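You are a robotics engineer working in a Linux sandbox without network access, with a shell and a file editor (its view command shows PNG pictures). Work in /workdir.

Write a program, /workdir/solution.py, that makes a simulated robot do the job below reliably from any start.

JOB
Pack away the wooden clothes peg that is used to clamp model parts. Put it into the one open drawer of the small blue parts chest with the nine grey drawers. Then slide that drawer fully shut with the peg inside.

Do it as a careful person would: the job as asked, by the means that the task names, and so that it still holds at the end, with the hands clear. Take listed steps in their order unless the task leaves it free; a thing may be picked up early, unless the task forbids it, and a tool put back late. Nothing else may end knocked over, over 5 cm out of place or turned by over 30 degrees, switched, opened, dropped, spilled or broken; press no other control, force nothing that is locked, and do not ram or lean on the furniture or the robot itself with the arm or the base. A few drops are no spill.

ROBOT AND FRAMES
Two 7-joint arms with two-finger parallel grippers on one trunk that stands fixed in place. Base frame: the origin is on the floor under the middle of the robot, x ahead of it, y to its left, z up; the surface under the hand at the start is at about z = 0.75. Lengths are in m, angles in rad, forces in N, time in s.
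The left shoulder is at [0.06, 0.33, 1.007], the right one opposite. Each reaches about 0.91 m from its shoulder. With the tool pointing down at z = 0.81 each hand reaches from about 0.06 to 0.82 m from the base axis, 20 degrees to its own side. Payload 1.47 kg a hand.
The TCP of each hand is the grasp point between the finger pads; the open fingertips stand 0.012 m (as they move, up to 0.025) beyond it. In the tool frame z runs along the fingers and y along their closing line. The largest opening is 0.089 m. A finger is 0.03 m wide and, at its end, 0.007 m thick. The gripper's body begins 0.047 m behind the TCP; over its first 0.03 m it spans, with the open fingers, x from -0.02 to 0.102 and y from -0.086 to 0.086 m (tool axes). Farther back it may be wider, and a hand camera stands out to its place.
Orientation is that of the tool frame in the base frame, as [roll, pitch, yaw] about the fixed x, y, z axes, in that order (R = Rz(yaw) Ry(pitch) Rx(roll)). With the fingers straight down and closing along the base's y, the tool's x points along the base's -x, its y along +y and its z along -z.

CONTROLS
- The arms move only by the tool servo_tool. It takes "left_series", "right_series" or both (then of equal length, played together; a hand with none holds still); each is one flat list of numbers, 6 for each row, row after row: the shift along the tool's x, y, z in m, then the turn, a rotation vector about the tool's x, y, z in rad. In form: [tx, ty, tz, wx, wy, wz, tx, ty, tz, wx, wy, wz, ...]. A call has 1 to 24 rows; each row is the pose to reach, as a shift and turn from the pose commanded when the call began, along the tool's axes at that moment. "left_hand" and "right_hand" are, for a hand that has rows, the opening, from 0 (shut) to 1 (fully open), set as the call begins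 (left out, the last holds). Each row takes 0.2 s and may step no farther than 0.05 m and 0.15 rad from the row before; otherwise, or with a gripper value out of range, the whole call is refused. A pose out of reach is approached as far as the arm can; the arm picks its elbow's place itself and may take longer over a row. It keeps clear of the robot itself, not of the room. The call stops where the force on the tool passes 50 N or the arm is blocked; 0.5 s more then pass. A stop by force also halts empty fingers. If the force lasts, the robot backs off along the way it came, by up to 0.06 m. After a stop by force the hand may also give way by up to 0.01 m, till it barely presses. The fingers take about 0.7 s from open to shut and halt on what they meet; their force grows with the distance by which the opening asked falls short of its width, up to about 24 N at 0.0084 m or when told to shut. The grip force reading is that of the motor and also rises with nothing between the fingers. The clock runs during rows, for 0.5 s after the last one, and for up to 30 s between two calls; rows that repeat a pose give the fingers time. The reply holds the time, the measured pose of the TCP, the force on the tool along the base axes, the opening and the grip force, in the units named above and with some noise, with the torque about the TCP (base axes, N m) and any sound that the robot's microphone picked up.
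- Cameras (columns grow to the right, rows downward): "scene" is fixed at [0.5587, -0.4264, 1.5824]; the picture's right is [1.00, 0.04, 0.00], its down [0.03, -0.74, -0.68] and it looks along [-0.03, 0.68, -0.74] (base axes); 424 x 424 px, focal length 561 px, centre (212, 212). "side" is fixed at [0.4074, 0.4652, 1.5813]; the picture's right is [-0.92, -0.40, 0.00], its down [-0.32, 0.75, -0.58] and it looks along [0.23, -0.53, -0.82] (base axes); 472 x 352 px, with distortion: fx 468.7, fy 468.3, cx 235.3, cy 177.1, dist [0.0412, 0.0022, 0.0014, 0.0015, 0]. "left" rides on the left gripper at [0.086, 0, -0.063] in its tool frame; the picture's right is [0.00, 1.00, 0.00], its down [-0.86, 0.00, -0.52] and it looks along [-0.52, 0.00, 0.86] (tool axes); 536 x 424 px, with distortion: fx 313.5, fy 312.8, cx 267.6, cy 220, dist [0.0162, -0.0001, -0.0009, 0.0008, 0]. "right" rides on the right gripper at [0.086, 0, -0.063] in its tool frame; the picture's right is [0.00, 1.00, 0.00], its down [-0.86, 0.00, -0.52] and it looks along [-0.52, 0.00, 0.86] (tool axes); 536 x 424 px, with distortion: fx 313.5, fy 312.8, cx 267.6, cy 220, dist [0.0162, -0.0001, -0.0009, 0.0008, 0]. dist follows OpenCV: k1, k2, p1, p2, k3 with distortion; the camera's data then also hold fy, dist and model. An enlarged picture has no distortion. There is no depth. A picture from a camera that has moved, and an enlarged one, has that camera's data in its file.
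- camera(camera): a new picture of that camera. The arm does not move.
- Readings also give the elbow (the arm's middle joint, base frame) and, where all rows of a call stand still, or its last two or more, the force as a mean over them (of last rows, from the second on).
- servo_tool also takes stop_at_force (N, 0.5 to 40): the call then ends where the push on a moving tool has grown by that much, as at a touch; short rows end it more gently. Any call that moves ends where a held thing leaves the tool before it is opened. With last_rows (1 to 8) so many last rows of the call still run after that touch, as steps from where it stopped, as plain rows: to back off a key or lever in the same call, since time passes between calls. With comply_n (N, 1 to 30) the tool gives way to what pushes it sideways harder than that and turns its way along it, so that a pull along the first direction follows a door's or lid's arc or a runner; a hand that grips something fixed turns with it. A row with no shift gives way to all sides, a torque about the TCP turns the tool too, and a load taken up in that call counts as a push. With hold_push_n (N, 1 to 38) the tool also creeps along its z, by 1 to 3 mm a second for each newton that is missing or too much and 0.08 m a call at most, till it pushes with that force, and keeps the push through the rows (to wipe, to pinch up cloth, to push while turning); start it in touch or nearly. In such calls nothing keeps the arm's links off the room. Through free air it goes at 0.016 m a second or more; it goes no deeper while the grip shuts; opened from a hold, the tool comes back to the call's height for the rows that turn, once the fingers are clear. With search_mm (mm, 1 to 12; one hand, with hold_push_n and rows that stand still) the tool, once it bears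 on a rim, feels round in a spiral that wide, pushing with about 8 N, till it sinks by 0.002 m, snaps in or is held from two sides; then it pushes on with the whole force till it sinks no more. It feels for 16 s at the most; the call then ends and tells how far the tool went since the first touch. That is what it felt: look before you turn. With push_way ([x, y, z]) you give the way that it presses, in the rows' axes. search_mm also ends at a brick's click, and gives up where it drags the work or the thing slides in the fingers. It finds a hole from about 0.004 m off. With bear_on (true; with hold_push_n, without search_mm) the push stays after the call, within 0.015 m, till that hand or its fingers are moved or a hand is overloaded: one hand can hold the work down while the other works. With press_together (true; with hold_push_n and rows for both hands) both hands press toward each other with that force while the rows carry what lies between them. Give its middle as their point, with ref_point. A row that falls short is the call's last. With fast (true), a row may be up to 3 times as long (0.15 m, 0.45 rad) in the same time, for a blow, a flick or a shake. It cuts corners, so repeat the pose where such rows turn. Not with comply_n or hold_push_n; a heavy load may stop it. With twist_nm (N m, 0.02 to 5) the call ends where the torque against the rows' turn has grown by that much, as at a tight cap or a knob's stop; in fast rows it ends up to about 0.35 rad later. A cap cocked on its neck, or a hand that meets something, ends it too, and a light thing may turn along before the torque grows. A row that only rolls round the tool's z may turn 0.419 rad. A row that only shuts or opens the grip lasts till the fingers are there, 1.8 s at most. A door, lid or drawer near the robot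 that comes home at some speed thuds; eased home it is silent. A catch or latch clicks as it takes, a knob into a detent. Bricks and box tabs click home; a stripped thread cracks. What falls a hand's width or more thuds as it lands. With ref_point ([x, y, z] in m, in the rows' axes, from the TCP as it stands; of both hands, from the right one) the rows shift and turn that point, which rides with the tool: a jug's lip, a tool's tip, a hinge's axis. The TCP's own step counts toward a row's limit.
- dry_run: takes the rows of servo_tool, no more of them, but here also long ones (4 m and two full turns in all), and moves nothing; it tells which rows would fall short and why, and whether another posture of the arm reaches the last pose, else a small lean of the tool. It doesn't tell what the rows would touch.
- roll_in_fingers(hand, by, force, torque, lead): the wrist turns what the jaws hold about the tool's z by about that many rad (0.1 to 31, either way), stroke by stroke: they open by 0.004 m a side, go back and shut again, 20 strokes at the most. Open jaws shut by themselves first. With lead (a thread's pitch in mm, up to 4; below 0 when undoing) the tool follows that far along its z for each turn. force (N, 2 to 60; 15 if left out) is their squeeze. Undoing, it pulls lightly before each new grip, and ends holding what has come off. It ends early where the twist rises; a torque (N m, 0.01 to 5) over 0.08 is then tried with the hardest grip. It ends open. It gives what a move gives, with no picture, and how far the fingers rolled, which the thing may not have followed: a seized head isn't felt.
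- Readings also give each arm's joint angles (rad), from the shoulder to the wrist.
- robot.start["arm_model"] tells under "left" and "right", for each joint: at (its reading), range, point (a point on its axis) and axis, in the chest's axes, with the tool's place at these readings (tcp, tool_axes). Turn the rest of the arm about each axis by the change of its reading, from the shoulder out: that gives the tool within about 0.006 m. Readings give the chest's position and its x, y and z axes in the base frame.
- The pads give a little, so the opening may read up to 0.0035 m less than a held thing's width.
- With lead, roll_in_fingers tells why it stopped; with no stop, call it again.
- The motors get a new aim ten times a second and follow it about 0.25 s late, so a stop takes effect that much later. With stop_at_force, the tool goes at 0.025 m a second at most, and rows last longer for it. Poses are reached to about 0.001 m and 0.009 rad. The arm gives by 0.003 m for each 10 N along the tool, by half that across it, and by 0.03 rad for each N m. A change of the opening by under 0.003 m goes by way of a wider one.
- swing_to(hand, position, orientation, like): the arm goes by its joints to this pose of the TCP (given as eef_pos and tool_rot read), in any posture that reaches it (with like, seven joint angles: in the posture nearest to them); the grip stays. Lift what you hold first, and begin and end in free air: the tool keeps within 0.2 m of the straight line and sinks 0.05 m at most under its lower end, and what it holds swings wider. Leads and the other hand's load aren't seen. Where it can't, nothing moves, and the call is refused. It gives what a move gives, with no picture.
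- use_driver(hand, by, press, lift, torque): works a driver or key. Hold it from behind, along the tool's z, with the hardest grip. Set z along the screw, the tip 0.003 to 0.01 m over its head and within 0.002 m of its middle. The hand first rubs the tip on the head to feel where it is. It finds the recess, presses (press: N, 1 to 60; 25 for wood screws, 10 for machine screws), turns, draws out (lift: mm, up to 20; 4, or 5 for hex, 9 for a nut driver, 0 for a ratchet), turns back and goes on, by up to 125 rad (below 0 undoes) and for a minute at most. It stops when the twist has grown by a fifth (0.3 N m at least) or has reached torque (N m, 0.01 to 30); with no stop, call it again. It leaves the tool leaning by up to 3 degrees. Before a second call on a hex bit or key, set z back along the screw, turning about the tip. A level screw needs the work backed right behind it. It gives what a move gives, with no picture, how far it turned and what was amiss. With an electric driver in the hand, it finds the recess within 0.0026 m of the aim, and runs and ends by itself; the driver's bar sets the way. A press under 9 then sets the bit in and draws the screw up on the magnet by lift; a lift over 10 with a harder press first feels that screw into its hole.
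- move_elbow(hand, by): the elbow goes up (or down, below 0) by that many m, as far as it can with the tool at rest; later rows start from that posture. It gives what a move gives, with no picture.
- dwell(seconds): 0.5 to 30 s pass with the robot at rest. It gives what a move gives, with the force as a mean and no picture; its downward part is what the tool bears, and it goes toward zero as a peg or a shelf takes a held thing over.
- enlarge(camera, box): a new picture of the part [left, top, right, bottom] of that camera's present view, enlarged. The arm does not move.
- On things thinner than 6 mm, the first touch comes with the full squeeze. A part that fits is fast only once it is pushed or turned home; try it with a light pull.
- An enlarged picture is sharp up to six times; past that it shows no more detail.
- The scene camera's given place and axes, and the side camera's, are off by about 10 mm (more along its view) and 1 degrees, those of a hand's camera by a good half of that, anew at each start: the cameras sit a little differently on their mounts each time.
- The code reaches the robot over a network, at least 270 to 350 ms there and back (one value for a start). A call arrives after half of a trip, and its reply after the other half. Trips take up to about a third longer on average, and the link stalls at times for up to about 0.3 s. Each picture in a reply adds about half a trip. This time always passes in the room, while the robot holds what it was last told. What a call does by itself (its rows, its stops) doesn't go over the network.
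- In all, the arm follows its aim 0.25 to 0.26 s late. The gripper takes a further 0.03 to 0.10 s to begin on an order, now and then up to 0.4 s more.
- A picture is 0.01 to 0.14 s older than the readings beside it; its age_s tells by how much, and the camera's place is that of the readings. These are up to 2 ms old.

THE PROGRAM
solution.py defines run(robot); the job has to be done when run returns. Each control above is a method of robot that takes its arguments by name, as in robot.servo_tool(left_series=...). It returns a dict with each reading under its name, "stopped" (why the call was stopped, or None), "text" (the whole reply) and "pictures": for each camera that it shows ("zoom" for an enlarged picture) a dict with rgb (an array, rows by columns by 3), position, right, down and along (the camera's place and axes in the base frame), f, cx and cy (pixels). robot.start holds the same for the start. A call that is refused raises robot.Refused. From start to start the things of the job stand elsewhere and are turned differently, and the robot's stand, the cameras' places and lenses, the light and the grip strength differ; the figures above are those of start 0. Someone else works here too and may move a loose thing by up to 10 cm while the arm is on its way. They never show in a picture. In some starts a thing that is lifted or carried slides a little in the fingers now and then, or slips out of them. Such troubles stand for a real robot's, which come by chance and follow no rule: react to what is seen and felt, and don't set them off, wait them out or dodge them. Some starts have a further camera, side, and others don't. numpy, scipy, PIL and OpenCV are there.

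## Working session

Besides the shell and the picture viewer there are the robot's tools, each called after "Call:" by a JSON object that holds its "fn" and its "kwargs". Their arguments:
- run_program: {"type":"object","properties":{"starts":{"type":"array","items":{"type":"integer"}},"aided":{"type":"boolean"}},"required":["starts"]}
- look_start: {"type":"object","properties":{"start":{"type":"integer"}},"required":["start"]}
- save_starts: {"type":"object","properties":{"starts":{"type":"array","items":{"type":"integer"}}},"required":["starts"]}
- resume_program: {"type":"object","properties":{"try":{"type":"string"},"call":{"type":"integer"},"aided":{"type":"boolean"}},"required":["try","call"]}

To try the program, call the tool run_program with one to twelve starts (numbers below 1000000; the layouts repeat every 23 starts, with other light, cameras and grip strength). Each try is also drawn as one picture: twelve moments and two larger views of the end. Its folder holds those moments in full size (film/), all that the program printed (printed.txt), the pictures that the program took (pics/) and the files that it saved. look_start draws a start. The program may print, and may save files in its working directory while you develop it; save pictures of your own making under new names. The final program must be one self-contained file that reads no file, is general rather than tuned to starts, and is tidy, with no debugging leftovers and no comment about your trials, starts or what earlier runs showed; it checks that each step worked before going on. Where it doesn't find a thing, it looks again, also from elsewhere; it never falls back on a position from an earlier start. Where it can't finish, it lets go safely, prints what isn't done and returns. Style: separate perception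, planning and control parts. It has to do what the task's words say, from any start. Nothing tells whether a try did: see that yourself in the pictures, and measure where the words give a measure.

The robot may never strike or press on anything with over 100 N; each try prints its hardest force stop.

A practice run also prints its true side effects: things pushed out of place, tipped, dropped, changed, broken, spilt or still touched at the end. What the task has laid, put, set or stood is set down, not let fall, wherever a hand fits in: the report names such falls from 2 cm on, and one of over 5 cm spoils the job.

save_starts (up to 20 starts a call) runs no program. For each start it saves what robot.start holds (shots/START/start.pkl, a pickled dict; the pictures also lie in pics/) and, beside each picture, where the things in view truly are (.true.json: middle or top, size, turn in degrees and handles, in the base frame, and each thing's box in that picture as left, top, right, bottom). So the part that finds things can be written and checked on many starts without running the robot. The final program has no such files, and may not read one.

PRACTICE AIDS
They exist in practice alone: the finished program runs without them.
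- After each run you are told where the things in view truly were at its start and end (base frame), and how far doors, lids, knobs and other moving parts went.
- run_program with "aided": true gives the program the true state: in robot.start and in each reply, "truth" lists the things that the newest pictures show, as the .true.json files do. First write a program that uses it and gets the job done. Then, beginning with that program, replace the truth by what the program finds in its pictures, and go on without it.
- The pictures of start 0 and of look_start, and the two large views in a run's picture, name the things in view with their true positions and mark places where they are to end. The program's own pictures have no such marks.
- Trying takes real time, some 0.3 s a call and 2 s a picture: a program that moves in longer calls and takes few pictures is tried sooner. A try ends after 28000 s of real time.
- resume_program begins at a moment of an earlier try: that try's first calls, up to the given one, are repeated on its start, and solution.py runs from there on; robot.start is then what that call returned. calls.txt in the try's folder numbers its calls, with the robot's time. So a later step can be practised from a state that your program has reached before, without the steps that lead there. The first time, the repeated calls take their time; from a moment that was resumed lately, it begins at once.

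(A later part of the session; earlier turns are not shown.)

Call:
{"fn": "run_program", "kwargs": {"starts": [4,9,17,10], "aided": true}}

```text
start 4: the program ran to its end; ended at 122 s after 69 calls; force stops 0; side effects: none; picture: runs/011_start4/film.png
truly, at the start (base frame, m): clothes peg middle [0.665, -0.003, 0.755], turned 66.0 degrees; spares drawer middle [0.771, 0.013, 0.873], slid to 0.09 (shut 0.0, open 0.09); spray can middle [0.766, 0.209, 1.299], turned -102.0 degrees; kitchen roll middle [0.787, -0.064, 1.325], turned -77.0 degrees; model altar middle [0.565, -0.21, 0.766], turned -118.0 degrees
truly, at the end (base frame, m): clothes peg middle [0.848, 0.013, 0.868], turned 0.0 degrees; spares drawer middle [0.861, 0.013, 0.873], slid to -0.0 (shut 0.0, open 0.09); kitchen roll middle [0.786, 0.068, 1.325], turned -80.0 degrees; spray can middle [0.766, 0.209, 1.299], turned -102.0 degrees; planks drawer middle [0.861, 0.095, 0.873], slid to 0.0 (shut 0.0, open 0.09); kitchen roll middle [0.787, -0.064, 1.325], turned -77.0 degrees; spare bottle cap middle [0.83, 0.017, 0.825], turned -108.0 degrees; mixing ball tin middle [0.832, 0.095, 0.819], turned -90.0 degrees; shields drawer middle [0.861, 0.177, 0.873], slid to 0.0 (shut 0.0, open 0.09); palette lid middle [0.35, -0.65, 0.756], turned -90.0 degrees; cork rock middle [0.83, 0.174, 0.819], turned -102.0 degrees; spare caps drawer middle [0.861, 0.013, 0.821], slid to 0.0 (shut 0.0, open 0.09); mixing balls drawer middle [0.861, 0.095, 0.821], slid to 0.0 (shut 0.0, open 0.09); bottle cap middle [0.813, -0.097, 0.814], turned -74.0 degrees; small parts chest middle [0.866, 0.095, 0.83], turned -90.0 degrees; bottle cap middle [0.873, -0.096, 0.854], turned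 -82.0 degrees
truly, parts that move: spares drawer slides from 0 (shut) to 90 (open) mm: 90 at the start, -0 to 90 on the way, -0 at the end; planks drawer slides from 0 (shut) to 90 (open) mm: 0 at the start, 0 to 0 on the way, 0 at the end; shields drawer slides from 0 (shut) to 90 (open) mm: 0 at the start, 0 to 0 on the way, 0 at the end; mixing balls drawer slides from 0 (shut) to 90 (open) mm: 0 at the start, 0 to 0 on the way, 0 at the end; cork rocks drawer slides from 0 (shut) to 90 (open) mm: 0 at the start, 0 to 0 on the way, 0 at the end; spare caps drawer slides from 0 (shut) to 90 (open) mm: 0 at the start, 0 to 0 on the way, 0 at the end; large bases drawer slides from 0 (shut) to 90 (open) mm: 0 at the start, 0 to 0 on the way, 0 at the end; square bases drawer slides from 0 (shut) to 90 (open) mm: 0 at the start, 0 to 0 on the way, 0 at the end
Trying again: the peg no longer shows where it was.
Done: the peg lies in the drawer and the drawer is shut.

start 9: the program ran to its end; ended at 178 s after 111 calls; force stops 0; side effects: none; picture: runs/011_start9/film.png
truly, at the start (base frame, m): clothes peg middle [0.677, -0.116, 0.755], turned 58.0 degrees; spares drawer middle [0.821, 0.013, 0.873], slid to 0.09 (shut 0.0, open 0.09)
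truly, at the end (base frame, m): clothes peg middle [0.896, 0.013, 0.868], turned -1.0 degrees; spares drawer middle [0.911, 0.013, 0.873], slid to 0.0001 (shut 0.0, open 0.09); masking tape middle [0.836, -0.233, 1.222], turned -94.0 degrees; kitchen roll middle [0.837, -0.064, 1.325], turned -77.0 degrees; kitchen roll middle [0.836, 0.068, 1.325], turned -80.0 degrees; masking tape middle [0.836, -0.233, 1.272], turned -95.0 degrees; model tower middle [0.705, -0.195, 0.788], turned -90.0 degrees; spare bottle cap middle [0.88, 0.017, 0.825], turned -108.0 degrees; bottle cap middle [0.863, -0.097, 0.814], turned -74.0 degrees; planks drawer middle [0.911, 0.095, 0.873], slid to 0.0 (shut 0.0, open 0.09); bottle cap middle [0.923, -0.096, 0.854], turned -82.0 degrees; bottle cap middle [0.863, -0.144, 0.814], turned -71.0 degrees; spray can middle [0.816, 0.209, 1.299], turned -102.0 degrees; spare caps drawer middle [0.911, 0.013, 0.821], slid to 0.0 (shut 0.0, open 0.09); mixing ball tin middle [0.882, 0.095, 0.819], turned -90.0 degrees; model altar middle [0.615, -0.21, 0.766], turned -118.0 degrees
truly, parts that move: spares drawer slides from 0 (shut) to 90 (open) mm: 90 at the start, 0.1 to 90 on the way, 0.1 at the end; planks drawer slides from 0 (shut) to 90 (open) mm: 0 at the start, 0 to 0 on the way, 0 at the end; shields drawer slides from 0 (shut) to 90 (open) mm: 0 at the start, 0 to 0 on the way, 0 at the end; mixing balls drawer slides from 0 (shut) to 90 (open) mm: 0 at the start, 0 to 0 on the way, 0 at the end; spare caps drawer slides from 0 (shut) to 90 (open) mm: 0 at the start, 0 to 0 on the way, 0 at the end; cork rocks drawer slides from 0 (shut) to 90 (open) mm: 0 at the start, 0 to 0 on the way, 0 at the end; square bases drawer slides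 from 0 (shut) to 90 (open) mm: 0 at the start, 0 to 0 on the way, 0 at the end; large bases drawer slides from 0 (shut) to 90 (open) mm: 0 at the start, 0 to 0 on the way, 0 at the end
Trying again: the peg no longer shows where it was.
Trying again: the peg no longer shows where it was.
Done: the peg lies in the drawer and the drawer is shut.

start 17: the program ran to its end; ended at 108 s after 60 calls; force stops 0; side effects: none; picture: runs/011_start17/film.png
truly, at the start (base frame, m): clothes peg middle [0.734, 0.127, 0.755], turned 46.0 degrees; spares drawer middle [0.771, -0.037, 0.873], slid to 0.09 (shut 0.0, open 0.09); spray can middle [0.766, 0.159, 1.299], turned -102.0 degrees; masking tape middle [0.786, -0.283, 1.222], turned -94.0 degrees
truly, at the end (base frame, m): clothes peg middle [0.848, -0.039, 0.868], turned 0.0 degrees; spares drawer middle [0.861, -0.037, 0.873], slid to -0.0 (shut 0.0, open 0.09); spray can middle [0.766, 0.159, 1.299], turned -102.0 degrees; kitchen roll middle [0.786, 0.018, 1.325], turned -80.0 degrees; planks drawer middle [0.861, 0.045, 0.873], slid to 0.0 (shut 0.0, open 0.09); kitchen roll middle [0.787, -0.114, 1.325], turned -77.0 degrees; spare bottle cap middle [0.83, -0.033, 0.825], turned -108.0 degrees; mixing ball tin middle [0.832, 0.045, 0.819], turned -90.0 degrees; shields drawer middle [0.861, 0.127, 0.873], slid to 0.0 (shut 0.0, open 0.09); cork rock middle [0.83, 0.124, 0.819], turned -102.0 degrees; mixing balls drawer middle [0.861, 0.045, 0.821], slid to 0.0 (shut 0.0, open 0.09); spare caps drawer middle [0.861, -0.037, 0.821], slid to 0.0 (shut 0.0, open 0.09); small parts chest middle [0.866, 0.045, 0.83], turned -90.0 degrees; bottle cap middle [0.813, -0.147, 0.814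], turned -74.0 degrees; masking tape middle [0.786, -0.283, 1.222], turned -94.0 degrees; palette lid middle [0.35, -0.7, 0.756], turned -90.0 degrees
truly, parts that move: spares drawer slides from 0 (shut) to 90 (open) mm: 90 at the start, -0 to 90 on the way, -0 at the end; planks drawer slides from 0 (shut) to 90 (open) mm: 0 at the start, 0 to 0 on the way, 0 at the end; shields drawer slides from 0 (shut) to 90 (open) mm: 0 at the start, 0 to 0 on the way, 0 at the end; mixing balls drawer slides from 0 (shut) to 90 (open) mm: 0 at the start, 0 to 0 on the way, 0 at the end; cork rocks drawer slides from 0 (shut) to 90 (open) mm: 0 at the start, 0 to 0 on the way, 0 at the end; spare caps drawer slides from 0 (shut) to 90 (open) mm: 0 at the start, 0 to 0 on the way, 0 at the end; large bases drawer slides from 0 (shut) to 90 (open) mm: 0 at the start, 0 to 0 on the way, 0 at the end; small bases drawer slides from 0 (shut) to 90 (open) mm: 0 at the start, 0 to 0 on the way, 0 at the end
Done: the peg lies in the drawer and the drawer is shut.

start 10: the program ran to its end; ended at 54 s after 38 calls; force stops 0; side effects: none; picture: runs/011_start10/film.png
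truly, at the start (base frame, m): clothes peg middle [0.243, 0.079, 0.755], turned -119.0 degrees; spares drawer middle [0.771, -0.037, 0.873], slid to 0.09 (shut 0.0, open 0.09); spray can middle [0.766, 0.159, 1.299], turned -102.0 degrees; kitchen roll middle [0.787, -0.114, 1.325], turned -77.0 degrees; masking tape middle [0.786, -0.283, 1.222], turned -94.0 degrees; masking tape middle [0.786, -0.283, 1.247], turned -94.0 degrees
truly, at the end (base frame, m): clothes peg middle [0.243, 0.079, 0.755], turned -119.0 degrees; spares drawer middle [0.771, -0.037, 0.873], slid to 0.09 (shut 0.0, open 0.09); model altar middle [0.565, -0.26, 0.766], turned -118.0 degrees; model barrel middle [0.528, -0.362, 0.77], turned -90.0 degrees; work mat middle [0.595, -0.34, 0.751], turned -90.0 degrees; model crate middle [0.55, -0.435, 0.767], turned -78.0 degrees; model tower middle [0.655, -0.245, 0.788], turned -90.0 degrees; model wall middle [0.625, -0.338, 0.77], turned -66.0 degrees; palette lid middle [0.35, -0.7, 0.756], turned -90.0 degrees; bottle cap middle [0.545, -0.615, 0.808], turned -82.0 degrees; model pillar middle [0.66, -0.425, 0.779], turned -65.0 degrees; light flesh paint bottle middle [0.545, -0.615, 0.784], turned -82.0 degrees; bottle cap middle [0.55, -0.695, 0.808], turned -75.0 degrees
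truly, parts that move: spares drawer slides from 0 (shut) to 90 (open) mm: 90 at the start, 90 to 90 on the way, 90 at the end; planks drawer slides from 0 (shut) to 90 (open) mm: 0 at the start, 0 to 0 on the way, 0 at the end; shields drawer slides from 0 (shut) to 90 (open) mm: 0 at the start, 0 to 0 on the way, 0 at the end; mixing balls drawer slides from 0 (shut) to 90 (open) mm: 0 at the start, 0 to 0 on the way, 0 at the end; cork rocks drawer slides from 0 (shut) to 90 (open) mm: 0 at the start, 0 to 0 on the way, 0 at the end; spare caps drawer slides from 0 (shut) to 90 (open) mm: 0 at the start, 0 to 0 on the way, 0 at the end; square bases drawer slides from 0 (shut) to 90 (open) mm: 0 at the start, 0 to 0 on the way, 0 at the end; large bases drawer slides from 0 (shut) to 90 (open) mm: 0 at the start, 0 to 0 on the way, 0 at the end
Not done: the peg isn't in the drawer and the drawer isn't shut, as the peg isn't to be seen.
```

```bash
cd /workdir; ls; ls dev dev/parts runs; wc -l dev/parts/*; cat dev/build.sh dev/tr.sh
```

```text
dev
pics
runs
shots
solution.py
start0
dev:
a.png
b.png
build.sh
cal007.pkl
exp2.py
exp3.py
exp4.py
exp5.py
explore_lib.py
geo.py
lib.py
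m0.npy
m_left.png
m_right.png
m_scene.png
m_side.png
mkset.py
mont.py
parts
patch.py
summ.py
t.py
tr.sh
trace.py

dev/parts:
0_head.py
1_chest.py
2_peg.py
3_clutter.py
4_plan.py
5_control.py
6_job.py

runs:
003_start0
004_start0
005_start0
006_start13
006_start7
007_start11
007_start14
007_start16
007_start19
007_start2
007_start5
007_start6
007_start8
008_start20
009_start18
009_start9
010_start0
010_start22
011_start10
011_start17
011_start4
011_start9
  106 dev/parts/0_head.py
  213 dev/parts/1_chest.py
   82 dev/parts/2_peg.py
   37 dev/parts/3_clutter.py
  283 dev/parts/4_plan.py
   80 dev/parts/5_control.py
  320 dev/parts/6_job.py
 1121 total
#!/bin/bash
cd /workdir; cat dev/parts/[0-8]*.py "$@" > solution.py; python3 -c "import ast;ast.parse(open('solution.py').read())"; wc -l solution.py
#!/bin/bash
# compact trace of run folders
for d in "$@"; do echo "=== $d"; uniq -f1 $d/trace.txt | grep -v "pic $" | cut -c1-170; done
```

```bash
cd /workdir; cat dev/parts/0_head.py dev/parts/1_chest.py
```

```text
"""Put the clothes peg into the open drawer of the parts chest and slide the drawer shut.

Perception finds the chest, the peg and the things around it with a hand camera, which it
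calibrates on the chest. Planning turns these into hand poses that keep clear of the room.
Control moves the arms. The job at the end of the file strings the steps together.

Lengths are in metres, angles in degrees. A pose is a 4 x 4 matrix in the base frame. The
chest's frame lies on the desk under the middle of its front: x into it, y left, z up.
"""
import contextlib
import itertools
from dataclasses import dataclass, replace

import cv2
import numpy as np
from scipy.optimize import least_squares
from scipy.spatial import cKDTree
from scipy.spatial.transform import Rotation

# ======================================================================================
# Sizes of things and shared geometry
# ======================================================================================

DESK_Z = 0.75
PEG_LENGTH, PEG_WIDTH, PEG_HEIGHT = 0.072, 0.012, 0.010
CHEST_DEPTH, CHEST_WIDTH, CHEST_HEIGHT = 0.134, 0.250, 0.160
DRAWER_WIDTH, DRAWER_HEIGHT = 0.074, 0.044
DRAWER_WALL, DRAWER_FLOOR = 0.003, 0.004
DRAWER_CELLS = [(y, z) for z in (0.027, 0.079, 0.131) for y in (-0.082, 0.0, 0.082)]
KNOB_LENGTH, KNOB_RADIUS, KNOB_DROP = 0.019, 0.008, 0.005

X, Y, Z = np.eye(3)


def turn(axis, degrees):
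    return Rotation.from_rotvec(np.radians(degrees) * np.asarray(axis)).as_matrix()


def make_pose(position, rotation):
    pose = np.eye(4)
    pose[:3, :3], pose[:3, 3] = rotation, position
    return pose


def shifted(pose, shift):
    return make_pose(pose[:3, 3] + shift, pose[:3, :3])


def place(pose, points):
    """Points given in the frame of a pose, in the frame that the pose is given in."""
    return np.asarray(points) @ pose[:3, :3].T + pose[:3, 3]


def relative(pose, points):
    """The inverse of place."""
    return (np.asarray(points) - pose[:3, 3]) @ pose[:3, :3]


def box_corners(low, high):
    return np.array(list(itertools.product(*zip(low, high))))


@dataclass(frozen=True)
class Chest:
    origin: np.ndarray
    yaw: float
    cell: tuple = None  # middle (y, z) of the open drawer's front
    pull: float = 0.0  # how far that drawer stands out

    @property
    def pose(self):
        return make_pose(self.origin, turn(Z, self.yaw))

    @property
    def inward(self):
        return turn(Z, self.yaw) @ X

    def drawer_box(self):
        """Low and high corner of the part of the drawer that stands out, in the chest's frame."""
        y, z = self.cell
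        return (np.array([-self.pull, y - DRAWER_WIDTH / 2, z - DRAWER_HEIGHT / 2]),
                np.array([0.0, y + DRAWER_WIDTH / 2, z + DRAWER_HEIGHT / 2]))

    def drawer_floor(self):
        """The middle of the open part of the drawer's floor, in the base frame."""
        y, z = self.cell
        return place(self.pose, [(DRAWER_WALL - self.pull) / 2, y, z - DRAWER_HEIGHT / 2 + DRAWER_FLOOR])


@dataclass(frozen=True)
class Peg:
    centre: np.ndarray
    yaw: float

    @property
    def axis(self):
        return turn(Z, self.yaw) @ X

    def corners(self, grown=0.0):
        half = np.array([PEG_LENGTH / 2 + grown, PEG_WIDTH / 2 + grown, PEG_HEIGHT / 2])
        return place(make_pose(self.centre, turn(Z, self.yaw)), box_corners(-half, half))

    def distance(self, other):
        return np.linalg.norm(self.centre - other.centre)


# ======================================================================================
# Perception
# ======================================================================================

class View:
    """A picture without lens distortion, and the pose of the camera that took it."""

    def __init__(self, picture, mount=np.zeros(6)):
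        self.matrix = np.array([[picture["f"], 0, picture["cx"] - 0.5],
                                [0, picture.get("fy", picture["f"]), picture["cy"] - 0.5],
                                [0, 0, 1]])
        rgb = np.asarray(picture["rgb"], np.float32)
        if "dist" in picture:
            maps = cv2.initUndistortRectifyMap(self.matrix, np.asarray(picture["dist"], float), None,
                                               self.matrix, rgb.shape[1::-1], cv2.CV_32FC1)
            rgb = cv2.remap(rgb, *maps, cv2.INTER_CUBIC, borderMode=cv2.BORDER_REPLICATE)
        self.rgb = rgb.clip(0, 255)
        self.grey = self.rgb.mean(axis=2)
        axes = np.column_stack([picture["right"], picture["down"], picture["along"]])
        self.reported = make_pose(picture["position"], Rotation.from_matrix(axes).as_matrix())
        self.set_mount(mount)

    def set_mount(self, mount):
        """Correct the reported pose by a shift and a rotation vector in the camera's axes."""
        self.pose = self.reported @ make_pose(mount[:3], Rotation.from_rotvec(mount[3:]).as_matrix())

    def project(self, points):
        seen = relative(self.pose, points) @ self.matrix.T
        return seen[..., :2] / np.maximum(seen[..., 2:], 1e-3)

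    def contains(self, pixels, border=2):
        size = np.array(self.grey.shape[::-1])
        return ((pixels >= border) & (pixels < size - border)).all(axis=-1)

    def on_plane(self, pixels, height):
        """Where the rays through these pixels meet the level plane at this height."""
        rays = np.c_[pixels, np.ones(len(pixels))] @ np.linalg.inv(self.matrix).T @ self.pose[:3, :3].T
        return self.pose[:3, 3] + rays * ((height - self.pose[2, 3]) / rays[:, 2:])

    def rectify(self, image, corner, column_step, row_step, size):
        """The image as it lies on a flat grid in space; 0 where the picture doesn't reach."""
        grid = np.column_stack([column_step, row_step, corner - self.pose[:3, 3]])
        homography = self.matrix @ self.pose[:3, :3].T @ grid
        return cv2.warpPerspective(image, homography, size, flags=cv2.INTER_LINEAR | cv2.WARP_INVERSE_MAP)


def sample(image, pixels):
    pixels = pixels.astype(np.float32)
    return cv2.remap(image, pixels[..., 0], pixels[..., 1], cv2.INTER_LINEAR, borderMode=cv2.BORDER_REPLICATE)


def correlate(image, pattern, noise):
    """Normalised correlation at each offset of the pattern; contrast below the noise counts little."""
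    rows, columns = pattern.shape
    sums, squares = (table[rows:, columns:] - table[:-rows, columns:] - table[rows:, :-columns]
                     + table[:-rows, :-columns] for table in cv2.integral2(image, sdepth=cv2.CV_64F))
    spread = squares - sums ** 2 / pattern.size + pattern.size * noise ** 2
    pattern = pattern - pattern.mean()
    return cv2.matchTemplate(image, pattern, cv2.TM_CCORR) / np.sqrt(spread) / np.linalg.norm(pattern)


# ---- The chest -----------------------------------------------------------------------

FRONT_STEP, FRONT_MARGIN = 0.002, 0.015


def front_pattern():
    """The chest's front as light drawers in a dark frame; columns run along y, rows along z."""
    y, z = np.meshgrid(np.arange(-CHEST_WIDTH / 2 - FRONT_MARGIN, CHEST_WIDTH / 2 + FRONT_MARGIN, FRONT_STEP),
                       np.arange(-FRONT_MARGIN, CHEST_HEIGHT + FRONT_MARGIN, FRONT_STEP))
    pattern = np.where((abs(y) < CHEST_WIDTH / 2) & (z > 0), -1.0, -0.5)
    for cell_y, cell_z in DRAWER_CELLS:
        inside = np.minimum(DRAWER_WIDTH / 2 - abs(y - cell_y), DRAWER_HEIGHT / 2 - abs(z - cell_z))
        pattern += 2 * np.clip(inside / FRONT_STEP + 0.5, 0, 1)
    return cv2.GaussianBlur(pattern.astype(np.float32), (0, 0), 1.0)


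def match_front(view, guesses, slack_y, slack_z):
    """Slide the front's pattern over the picture in the plane of each guess: (best fit, chest)."""
    red, _, blue = cv2.split(np.log(view.rgb + 15))
    lightness = np.maximum(red - 2 * np.maximum(blue - red, 0) - np.median(red), -0.7)
    pattern = front_pattern()
    pad_y, pad_z = round(slack_y / FRONT_STEP), round(slack_z / FRONT_STEP)
    size = (pattern.shape[1] + 2 * pad_y, pattern.shape[0] + 2 * pad_z)
    best = (-1.0, None)
    for guess in guesses:
        across, up = guess.pose[:3, 1] * FRONT_STEP, Z * FRONT_STEP
        corner = place(guess.pose, [0, -CHEST_WIDTH / 2 - FRONT_MARGIN, -FRONT_MARGIN])
        strip = view.rectify(lightness, corner - pad_y * across - pad_z * up, across, up, size)
        _, fit, _, (column, row) = cv2.minMaxLoc(correlate(strip, pattern, 0.1))
        if fit > best[0]:
            best = (fit, replace(guess, origin=guess.origin + (column - pad_y) * across + (row - pad_z) * up))
    return best


def spot_chest(views):
    """Search the desk ahead for the chest; its rough place, or None."""
    guesses = [Chest(np.array([x, 0.0, DESK_Z]), yaw)
               for yaw in range(-30, 31, 6) for x in np.arange(0.5, 1.05, 0.015)]
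    fit, chest = max((match_front(view, guesses, 0.5, 0.012) for view in views), key=lambda match: match[0])
    return chest if fit > 0.6 else None


def front_outline(cell, pull):
    """Points on the border of a drawer's front, the border's direction and the way into the front."""
    half = np.array([0, DRAWER_WIDTH, DRAWER_HEIGHT]) / 2
    points, along, inward = [], [], []
    for side, way, count in ((Y, Z, 6), (-Y, Z, 6), (Z, Y, 9), (-Z, Y, 9)):
        for part in np.linspace(-0.85, 0.85, count):
            points.append([-pull, *cell] + (side + part * way) * half)
            along.append(way)
            inward.append(-side)
    return np.array([points, along, inward])


def hidden_by_drawer(view, chest, points):
    """Which points, given in the chest's frame, lie behind the open drawer."""
    low, high = chest.drawer_box()
    eye = relative(chest.pose, view.pose[:3, 3])
    rays = points - eye + 1e-9
    near, far = (low - 0.004 - eye) / rays, (high + 0.004 - eye) / rays
    return np.minimum(near, far).max(axis=1) < np.maximum(near, far).min(axis=1).clip(max=1)


def edge_profiles(view, chest, outline, offsets):
    """Pixels and normals of an outline, and the rise in brightness at offsets along the normals."""
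    points, along, inward = outline
    pixels, ahead, inside = (view.project(place(chest.pose, points + 1e-3 * way)) for way in (0, along, inward))
    normals = (ahead - pixels)[:, ::-1] * [1, -1]
    normals *= np.sign((normals * (inside - pixels)).sum(axis=1))[:, None]
    normals /= np.linalg.norm(normals, axis=1, keepdims=True) + 1e-9
    spots = pixels[:, None] + offsets[:, None] * normals[:, None]
    rise = sample(view.grey, spots + normals[:, None]) - sample(view.grey, spots - normals[:, None])
    return pixels, normals, rise * view.contains(spots).all(axis=1)[:, None]


def find_edges(view, chest, outline, reach):
    """The points of an outline whose edge shows within reach pixels, with its pixels and normals."""
    offsets = np.arange(-reach, reach + 0.01, 0.5)
    pixels, normals, rise = edge_profiles(view, chest, outline, offsets)
    rows, peak = np.arange(len(rise)), rise[:, 1:-1].argmax(axis=1) + 1
    before, top, after = rise[rows, peak - 1], rise[rows, peak], rise[rows, peak + 1]
    clear = (top > 15) & (top >= before) & (top >= after)
    found = offsets[peak] + 0.25 * (after - before) / np.maximum(2 * top - before - after, 1e-3)
    return outline[0][clear], (pixels + found[:, None] * normals)[clear], normals[clear]


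def shut_drawer_edges(view, chest, reach):
    outline = np.concatenate([front_outline(cell, 0.0) for cell in DRAWER_CELLS if cell != chest.cell], axis=1)
    if chest.cell:
        outline = outline[:, ~hidden_by_drawer(view, chest, outline[0])]
    return find_edges(view, chest, outline, reach)


def adjust(views, chest, mount, matches, free_mount):
    """Move the chest, and the camera on its mount if free, so that the points meet their edges."""
    def unpack(values):
        moved = replace(chest, origin=values[:3], yaw=values[3])
        return moved, values[4:] if free_mount else mount

    def misfit(values):
        moved, trial = unpack(values)
        parts = [[(moved.origin[2] - DESK_Z) / 0.002], trial / np.repeat([0.02, 0.03], 3)]
        for view, (points, pixels, normals) in zip(views, matches):
            view.set_mount(trial)
            parts.append(((view.project(place(moved.pose, points)) - pixels) * normals).sum(axis=1))
        return np.concatenate(parts)

    start = np.r_[chest.origin, chest.yaw, mount if free_mount else []]
    values = least_squares(misfit, start, loss="soft_l1", f_scale=0.4, x_scale="jac").x
    return (*unpack(values), misfit(values)[7:])


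def drawer_support(views, chest):
    """How plainly the pictures show the drawer's front where the chest says it is, from 0 to 1."""
    outline = front_outline(chest.cell, chest.pull)
    rises = [edge_profiles(view, chest, outline, np.zeros(1))[2] for view in views]
    return np.tanh(np.maximum(np.concatenate(rises), 0) / 60).mean()


def measure_pull(views, chest):
    """The chest with the distance that its drawer stands out as the pictures show it."""
    return max((replace(chest, pull=pull) for pull in np.arange(-0.004, 0.125, 0.0005)),
               key=lambda trial: drawer_support(views, trial))


def fit_chest(views, rough, mount=None):
    """The chest's exact place, its open drawer and the camera's mount error, or None.

    With a mount given, the camera is taken as calibrated and the open drawer as known."""
    free_mount = mount is None
    mount = np.zeros(6) if free_mount else mount
    corners = np.array([[0, y, z] for y in (-0.1, 0.1) for z in (0.02, 0.14)] * 2)
    matches = []
    for view in views:
        guesses = [replace(rough, origin=rough.origin + rough.inward * depth, yaw=rough.yaw + yaw)
                   for depth in np.arange(-0.04, 0.041, 0.005) for yaw in (-6, -3, 0, 3, 6)]
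        _, seen = match_front(view, guesses, 0.035, 0.026)
        matches.append((corners, view.project(place(seen.pose, corners)), np.repeat(np.eye(2), 4, axis=0)))
    chest, mount, _ = adjust(views, rough, mount, matches, free_mount)
    for reach in (4.0, 2.5, 2.0):
        matches = [shut_drawer_edges(view, chest, reach) for view in views]
        chest, mount, misfit = adjust(views, chest, mount, matches, free_mount)
        if chest.cell is None:
            chest = max((replace(chest, cell=cell, pull=pull)
                         for cell in DRAWER_CELLS for pull in np.arange(0.04, 0.125, 0.002)),
                        key=lambda trial: drawer_support(views, trial))
    chest = measure_pull(views, chest)
    if min(len(match[0]) for match in matches) < 50 or np.median(abs(misfit)) > 0.6:
        return None
    return chest, mount
```

```bash
cd /workdir; cat dev/parts/2_peg.py dev/parts/3_clutter.py dev/parts/4_plan.py
```

```text
# ---- The peg -------------------------------------------------------------------------

def woodiness(view):
    """High where the picture is warm and light like bare wood."""
    red, _, blue = cv2.split(np.log(view.rgb + 12))
    return 1.7 * red - blue


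def spot_bars(view, chest):
    """Bars of the peg's size before the chest that are woodier than all around them, plainest first."""
    step, count = 0.002, 600
    wood, middle = woodiness(view), place(chest.pose, [-0.3, -0.1, PEG_HEIGHT / 2])
    found = []
    for yaw in range(0, 180, 10):
        along, across = (turn(Z, yaw) * step).T[:2]
        corner = middle - count / 2 * (along + across)
        cells = cv2.blur(view.rectify(wood, corner, along, across, (count, count)), (11, 5))

        def cell(column, row):
            return np.roll(cells, (-row, -column), axis=(0, 1))

        steps = [cell(third, 0) - cell(third, side) for third in (-12, 0, 12) for side in (-8, 8)]
        steps += [cell(12 * end, 0) - cell(27 * end, 0) for end in (-1, 1)]
        contrast = np.min(steps, axis=0) * np.mean(steps, axis=0).clip(0, 1)
        peaks = (contrast > 0.015) & (contrast >= cv2.dilate(contrast, np.ones((21, 21))))
        found += [(contrast[row, column], Peg(corner + column * along + row * across, yaw))
                  for row, column in np.argwhere(peaks)]
    bars = []
    for _, bar in sorted(found, key=lambda item: -item[0]):
        if relative(chest.pose, bar.centre)[0] < 0 and all(bar.distance(other) > 0.03 for other in bars):
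            bars.append(bar)
    return bars


def outline_mask(view, points):
    """The pixels within the outline of these points."""
    hull = cv2.convexHull(view.project(points).clip(-2000, 2000).round().astype(np.int32))
    return cv2.fillConvexPoly(np.zeros(view.grey.shape, np.uint8), hull, 1) > 0


def measure_peg(view, rough):
    """Fit the peg's outline to the woody patch near its rough place; None if that is no whole peg."""
    wood = cv2.GaussianBlur(woodiness(view), (0, 0), 0.8)
    inner, near, around = (outline_mask(view, rough.corners(grown)) for grown in (0.0, 0.012, 0.02))
    if inner.sum() < 60 or not (around & ~near).any():
        return None
    peg_level, desk_level = np.percentile(wood[inner], 80), np.percentile(wood[around & ~near], 70)
    woody = around & (wood > 0.45 * peg_level + 0.55 * desk_level)
    _, labels, stats, _ = cv2.connectedComponentsWithStats(woody.astype(np.uint8))
    parts = [label for label in np.unique(labels[inner & woody]) if stats[label, cv2.CC_STAT_AREA] > 0.03 * inner.sum()]
    if peg_level - desk_level < 0.15 or not parts:
        return None
    angles = np.linspace(0, 2 * np.pi, 72, endpoint=False)
    ways = np.array([np.cos(angles), np.sin(angles)])
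    extents = (np.argwhere(np.isin(labels, parts))[:, ::-1] @ ways).max(axis=0) + 0.5

    def unpack(values):
        return Peg(np.r_[values[:2], rough.centre[2]], values[2])

    def misfit(values):
        return (view.project(unpack(values).corners()) @ ways).max(axis=0) - extents

    fit = least_squares(misfit, np.r_[rough.centre[:2], rough.yaw], loss="soft_l1", x_scale=[1e-3, 1e-3, 1])
    pixel_size = np.linalg.norm(rough.centre - view.pose[:3, 3]) / view.matrix[0, 0]
    return unpack(fit.x) if abs(fit.fun).max() * pixel_size < 0.0055 else None


def spot_pegs(view, chest):
    """All that looks like the peg lying on the desk, the likeliest first."""
    return [peg for peg in (measure_peg(view, bar) for bar in spot_bars(view, chest)) if peg]


def peg_shows_in_drawer(view, chest):
    """Whether a good part of the peg's area shows as a warm patch through the grey drawer's top."""
    low, high = chest.drawer_box()
    top = box_corners(np.r_[low[:2] + DRAWER_WALL, high[2]], high - [0, DRAWER_WALL, 0])
    red, _, blue = cv2.split(np.log(cv2.GaussianBlur(view.rgb, (0, 0), 1.0) + 12))
    warmth = (red - blue)[outline_mask(view, place(chest.pose, top))]
    whole = outline_mask(view, Peg(chest.drawer_floor(), chest.yaw).corners()).sum()
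    return warmth.size > 0 and (warmth > np.median(warmth) + 0.15).sum() > 0.15 * whole


# ---- Other things on the desk --------------------------------------------------------

def map_clutter(views):
    """Points on things that stand on the desk, by stereo from views a few centimetres apart.

    Level planes are swept from near the camera to far below it. A pixel belongs to the plane on
    which the views agree, and counts if that one fits far better than any near the desk or below."""
    def window(image):
        return cv2.blur(image, (9, 9))

    def texture(view):
        grey = np.log(cv2.GaussianBlur(view.grey, (0, 0), 1.0) + 20)
        return grey - cv2.GaussianBlur(grey, (0, 0), 4.0)

    first, images = views[0], [texture(view) for view in views]
    eye, size = first.pose[:3, 3], first.grey.shape[::-1]
    rays = first.pose[:3, :3] @ np.linalg.inv(first.matrix)
    heights = eye[2] - 1 / np.arange(0.01, 10.0, 0.08)
    energy = window(images[0] ** 2) + 0.01 ** 2
    fits = np.ones((len(heights), *first.grey.shape), np.float32)
    for view, image in zip(views[1:], images[1:]):
        for fit, height in zip(fits, heights):
            parallax = np.outer(eye - view.pose[:3, 3], rays[2]) / (height - eye[2])
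            seen = cv2.warpPerspective(image, view.matrix @ view.pose[:3, :3].T @ (rays + parallax), size,
                                       flags=cv2.INTER_LINEAR | cv2.WARP_INVERSE_MAP)
            np.minimum(fit, window(images[0] * seen) / np.sqrt(energy * (window(seen ** 2) + 0.01 ** 2)), out=fit)
    best, level = fits.max(axis=0), heights[fits.argmax(axis=0)]
    flat = fits[heights < DESK_Z + PEG_HEIGHT + 0.004].max(axis=0)
    raised = (best > 0.85) & (1 - best < 0.4 * (1 - flat))
    rows, columns = np.nonzero(cv2.erode(raised.astype(np.uint8), np.ones((3, 3))))
    points = first.on_plane(np.c_[columns, rows], level[rows, columns, None])
    cells, counts = np.unique(np.round(points / 0.005), axis=0, return_counts=True)
    cells = cells * 0.005
    support = np.array([counts[near].sum() for near in cKDTree(cells).query_ball_point(cells, 0.012)])
    return cells[support > 40]


# ======================================================================================
# Planning
# ======================================================================================

# ---- The hand ------------------------------------------------------------------------

FULL_OPENING, PAD_HALF_WIDTH = 0.089, 0.016
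SHOULDER, ARM_SPAN = np.array([0.06, 0.33, 1.007]), 0.642
WRIST_BEHIND, WRIST_ASIDE = 0.247, 0.076
CAMERA_PLACE, CAMERA_DIP = np.array([0.086, 0.0, -0.063]), 59.0
HAND_BODY = [((-0.030, -0.052, -0.100), (0.030, 0.052, -0.047)),  # palm
             ((-0.040, -0.052, -0.155), (0.040, 0.052, -0.100)),  # drive
             ((-0.058, -0.025, -0.120), (0.000, 0.025, -0.083)),  # connector
             ((0.000, -0.016, -0.130), (0.110, 0.016, -0.068)),  # camera
             ((-0.043, -0.043, -0.300), (0.043, 0.043, -0.155))]  # wrist


def finger_reach(opening):
    """How far the fingertips stand beyond the TCP."""
    return np.interp(opening, [0.03, 0.06, FULL_OPENING], [0.025, 0.021, 0.012])


def hand_shape(opening, load=()):
    """The hand, and a load given as points, as boxes in the tool frame: [box, low or high, axis]."""
    half, tip = opening / 2, finger_reach(opening)
    finger = np.array([((-PAD_HALF_WIDTH, half, -0.015), (PAD_HALF_WIDTH, half + 0.007, tip)),
                       ((-0.009, half, -0.025), (0.009, half + 0.014, tip - 0.008)),
                       ((-0.012, half, -0.047), (0.012, half + 0.033, -0.018)),
                       ((-0.012, half, -0.060), (0.012, min(half + 0.054, 0.088), -0.032))])
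    held = [(point - 0.004, point + 0.004) for point in load]
    return np.array([*finger, *np.sort(finger * [1, -1, 1], axis=1), *HAND_BODY, *held])


def hand_rotation(heading, lean):
    """Fingers down, closing across the heading, their tips leaning along it; the camera behind."""
    return turn(Z, heading) @ turn(Y, -lean) @ np.diag([-1.0, 1.0, -1.0])


def tip_pose(spot, heading, lean, opening):
    """The pose that puts the lowest edge of the pads at a spot."""
    rotation = hand_rotation(heading, lean)
    return make_pose(spot - rotation @ [np.sign(lean) * PAD_HALF_WIDTH, 0, finger_reach(opening)], rotation)


def bearing(side, point):
    """The heading from a shoulder to a point; side is 1 for the left arm and -1 for the right."""
    return np.degrees(np.arctan2(point[1] - side * SHOULDER[1], point[0] - SHOULDER[0]))


def within_span(side, pose):
    """Whether the wrist is near enough to the shoulder in this pose of the hand."""
    shoulder = relative(pose, SHOULDER * [1, side, 1])
    return np.hypot(np.linalg.norm(shoulder[:2]) - WRIST_ASIDE, shoulder[2] + WRIST_BEHIND) < ARM_SPAN


def difference(start, goal):
    """The shift and rotation vector from one pose to another, in the axes of the first."""
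    change = np.linalg.inv(start) @ goal
    return np.r_[change[:3, 3], Rotation.from_matrix(change[:3, :3]).as_rotvec()]


def line(start, goal, step=0.01):
    """Poses after the start up to the goal, at most a step, or a turn to match, apart."""
    shift, spin = np.split(difference(start, goal), 2)
    count = max(1, int(np.ceil(max(np.linalg.norm(shift), np.linalg.norm(spin) / 3.2) / step)))
    return [start @ make_pose(shift * part, Rotation.from_rotvec(spin * part).as_matrix())
            for part in np.arange(1, count + 1) / count]


# ---- Keeping clear -------------------------------------------------------------------

SHELF_OVERHANG, SHELF_HEIGHT = 0.095, 0.44  # of the shelf over the chest, in the chest's frame
SAFE_HEIGHT, MARGIN = 0.10, 0.006


def box_surface(low, high, spacing=0.006):
    grid = np.stack(np.meshgrid(*(np.linspace(a, b, int((b - a) / spacing) + 2) for a, b in zip(low, high))), -1)
    return grid[(np.isclose(grid, low) | np.isclose(grid, high)).any(axis=-1)]


def furniture_points(chest):
    """Points all over the chest, its knobs, its open drawer and the shelf."""
    parts = [box_surface([0, -CHEST_WIDTH / 2, 0], [CHEST_DEPTH, CHEST_WIDTH / 2, CHEST_HEIGHT]),
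             box_surface([-SHELF_OVERHANG, -0.5, SHELF_HEIGHT], [0, 0.2, SHELF_HEIGHT + 0.02], 0.02)]
    for cell in DRAWER_CELLS:
        foot = np.array([-chest.pull if cell == chest.cell else 0, cell[0], cell[1] - KNOB_DROP])
        parts.append(box_surface(foot - [KNOB_LENGTH, KNOB_RADIUS, KNOB_RADIUS], foot + [0, KNOB_RADIUS, KNOB_RADIUS]))
    if chest.cell and chest.pull > 0:
        parts.append(box_surface(*chest.drawer_box()))
    return place(chest.pose, np.concatenate(parts))


def clutter_columns(tops, chest):
    """Points from the desk up to those seen points that aren't on the furniture."""
    tops = tops[cKDTree(furniture_points(chest)).query(tops)[0] > 0.015]
    columns = np.concatenate([tops - drop * Z for drop in np.arange(0, 0.2, 0.005)])
    return np.unique(np.round(columns[columns[:, 2] > DESK_Z] / 0.005), axis=0) * 0.005


class Room:
    """What the hand keeps clear of. The open is the air high over the desk and well before the chest."""

    def __init__(self, chest, clutter):
        self.chest = chest
        self.points = np.concatenate([furniture_points(chest), clutter])

    def clearance(self, poses, shape):
        """The least gap, up to 0.03, between the room and a hand of this shape in any of the poses."""
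        least = 0.03
        for pose in poses:
            points = relative(pose, self.points)
            near = ((points > shape.min(axis=(0, 1)) - least) & (points < shape.max(axis=(0, 1)) + least)).all(axis=1)
            gaps = np.maximum(shape[:, 0] - points[near, None], points[near, None] - shape[:, 1]).clip(min=0)
            least = np.linalg.norm(gaps, axis=2).min(initial=least)
        return least

    def shift_to_open(self, pose, shape):
        """The shifts, back and up, that take the hand into the open."""
        corners = relative(self.chest.pose, place(pose, np.concatenate([box_corners(*box) for box in shape])))
        ahead = corners[:, 0].max() + max(self.chest.pull + KNOB_LENGTH, SHELF_OVERHANG + 0.02) + 0.02
        return -max(ahead, 0) * self.chest.inward, max(SAFE_HEIGHT - corners[:, 2].min(), 0) * Z

    def in_the_open(self, pose, shape):
        return shifted(pose, sum(self.shift_to_open(pose, shape)))

    def way_out(self, pose, shape):
        """The clearest way from a pose into the open: (its clearance, its corner, its end)."""
        back, up = self.shift_to_open(pose, shape)
        end = shifted(pose, back + up)
        corners = [shifted(pose, shift) for shift in (up, (back + up) / 2, up / 3, back + up / 3, back)]
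        clearances = [self.clearance(line(pose, corner) + line(corner, end), shape) for corner in corners]
        return max(clearances), corners[np.argmax(clearances)], end

    def way_in(self, start, goal, shape):
        """The legs of a way from a pose in the open to a goal, each a list of poses."""
        _, corner, entry = self.way_out(goal, shape)
        return [[self.in_the_open(pose, shape) for pose in line(start, entry, 0.04)], [corner], [goal]]


# ---- Where to look from --------------------------------------------------------------

def camera_pose(eye, heading, dip, twist=0.0):
    """The hand's pose that puts its camera at the eye, looking along the heading and dip below level."""
    along = turn(Z, heading) @ turn(Y, dip) @ X
    rotation = turn(along, -twist) @ hand_rotation(heading, CAMERA_DIP - dip)
    return make_pose(eye - rotation @ CAMERA_PLACE, rotation)


def aimed_pose(target, distance, heading, dip, twist=0.0):
    return camera_pose(target - distance * turn(Z, heading) @ turn(Y, dip) @ X, heading, dip, twist)


def overview_pose(side, heading):
    return camera_pose(np.array([0.3, side * 0.17, DESK_Z + 0.35]), side * heading, 38)


def survey_poses(chest, side):
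    """Views of the chest's front that differ enough to tell the chest's place from the mount's error."""
    middle = place(chest.pose, [0, 0, CHEST_HEIGHT / 2])
    return [aimed_pose(middle, distance, bearing(side, middle) + side * swing, dip, side * twist)
            for distance, swing, dip, twist in
            ((0.43, 18, 45, 10), (0.36, 38, 32, 40), (0.31, 20, 15, 15), (0.38, 8, 35, -5))]


def drawer_view_poses(chest, side):
    """Views from above that show the drawer's inside and how far it stands out."""
    y, z = chest.cell
    return [camera_pose(place(chest.pose, [-back, y + side * aside, z + up]), chest.yaw + side * 3, dip)
            for back, aside, up, dip in ((0.285, 0.035, 0.23, 43), (0.265, 0.0, 0.17, 36))]


def desk_view_pose(chest, target, side):
    """A view down on a spot of the desk, from between the robot's trunk and the chest's surroundings."""
    height = 0.23
    eye = np.array([max(target[0] - 0.11, 0.27), target[1], DESK_Z + height])
    eye -= chest.inward * max(relative(chest.pose, eye)[0] + 0.29, 0)
    dip = np.clip(np.degrees(np.arctan2(height, target[0] - eye[0])), 35, 80)
    return camera_pose(eye, side * 10, dip)


def stereo_poses(chest, target, side):
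    first = desk_view_pose(chest, target, side)
    return [shifted(first, shift) for shift in (0, 0.04 * side * Y, 0.01 * Z - 0.04 * X)]


def search_targets(chest):
    return [place(chest.pose, [x, y, 0]) for y in (-0.08, 0.08, -0.26) for x in (-0.3, -0.55, -0.08)]


# ---- Grasps, and the poses at the drawer ---------------------------------------------

STOW_LEAN, PUSH_LEAN = 35, 45  # leaning back keeps the wrist out from under the shelf
PEG_OPENING, KNOB_OPENING = 0.034, 0.030


@dataclass(frozen=True)
class Grasp:
    spot: np.ndarray  # where the lowest edge of the pads meets the desk
    heading: float
    lean: float
    opening: float
    span: float  # of the peg between the pads
    offset: float  # of the peg's middle ahead of the spot

    @property
    def fits_drawer(self):
        return self.lean == STOW_LEAN and self.offset == 0 and self.span == PEG_WIDTH

    def pose(self, height=0.0):
        return tip_pose(self.spot + height * Z, self.heading, self.lean, self.opening)

    def hover(self):
        return self.pose(0.014) @ make_pose(-0.025 * Z, np.eye(3))

    def load(self):
        """Points along the held peg in the tool frame; the closing pads have turned it square."""
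        way = X if self.span == PEG_WIDTH else Y
        points = self.offset * X + PEG_HEIGHT / 2 * Z + np.outer(np.linspace(-0.45, 0.45, 9), PEG_LENGTH * way)
        return relative(tip_pose(np.zeros(3), 0, self.lean, self.span), points)


def grasp_choices(peg, side):
    """Pinches across the peg, square or askew, and from end to end: (cost, grasp)."""
    foot = peg.centre * [1, 1, 0] + DESK_Z * Z
    pinches = [(90, 0.0, PEG_LENGTH, FULL_OPENING, 5.0)]
    for askew, ahead, play in itertools.product((0, -15, 15, -30, 30, -42, 42), (0, -0.014, 0.014, -0.027, 0.027),
                                                (PEG_OPENING - PEG_WIDTH, 0.011)):
        opening = (PEG_WIDTH + 0.04 * abs(np.sin(np.radians(askew)))) / np.cos(np.radians(askew)) + play
        pinches.append((askew, ahead, PEG_WIDTH, opening, (askew / 20) ** 2 + abs(ahead) / 0.02 + 0.005 / play))
    for (askew, ahead, span, opening, cost), flip, lean in itertools.product(pinches, (0, 180), (STOW_LEAN, 42, 18, 0)):
        along = turn(Z, peg.yaw + flip) @ X
        heading = (peg.yaw + flip + askew + 180) % 360 - 180
        grasp = Grasp(foot - ahead * along, heading, lean, opening, span, ahead)
        if side * bearing(side, foot) < side * heading < 165 and within_span(side, grasp.pose()):
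            yield cost + abs(heading) / 120 + (0 if grasp.fits_drawer else 3), grasp


def plan_grasps(room, peg, side):
    """The grasps that keep clear of the room, the best first: (cost, grasp)."""
    rated = []
    for cost, grasp in grasp_choices(peg, side):
        gap = room.clearance([grasp.pose(), grasp.pose(0.014), grasp.hover()], hand_shape(grasp.opening))
        if gap > MARGIN:
            rated.append((cost + max(0.02 - gap, 0) / 0.007, grasp))
    for cost, grasp in sorted(rated, key=lambda item: item[0]):
        if room.way_out(grasp.hover(), hand_shape(grasp.opening))[0] > MARGIN:
            yield cost, grasp


def reaches_drawer(chest, side):
    return chest.cell is None or within_span(side, stow_pose(chest, 0.06))


def arm_cost(room, peg, side):
    """How awkward it is for this arm to take the peg to the drawer."""
    cost, _ = next(plan_grasps(room, peg, side), (np.inf, None))
    return cost + (0 if reaches_drawer(room.chest, side) else 6)


def plan_set_down(room, grasp, side):
    """The same grasp at the freest spot before the chest, turned so that the peg is easy to take."""
    heading = room.chest.yaw + side * 10
    choices = [replace(grasp, spot=place(room.chest.pose, [x, y, 0]), heading=heading)
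               for x in (-0.27, -0.35) for y in (-0.03, 0.03, -0.09)]
    return max(choices, key=lambda choice: room.clearance([choice.pose()], hand_shape(FULL_OPENING, grasp.load())))


def stow_pose(chest, height, inward=0.0):
    """The pose that holds the peg lengthwise at a height over the drawer's floor."""
    return tip_pose(chest.drawer_floor() + height * Z + inward * chest.inward, chest.yaw, STOW_LEAN, PEG_WIDTH)


def push_pose(chest, pull):
    """The fingers on both sides of the knob, their tips on the front of a drawer that is this far out."""
    rotation = hand_rotation(chest.yaw, PUSH_LEAN)
    tips = place(chest.pose, [-pull, chest.cell[0], chest.cell[1] - 0.001])
    return make_pose(tips - rotation @ [-PAD_HALF_WIDTH, 0, finger_reach(KNOB_OPENING)], rotation)


def rest_pose(side):
    return make_pose([0.24, side * 0.48, DESK_Z + 0.28], hand_rotation(side * 50, 0))
```

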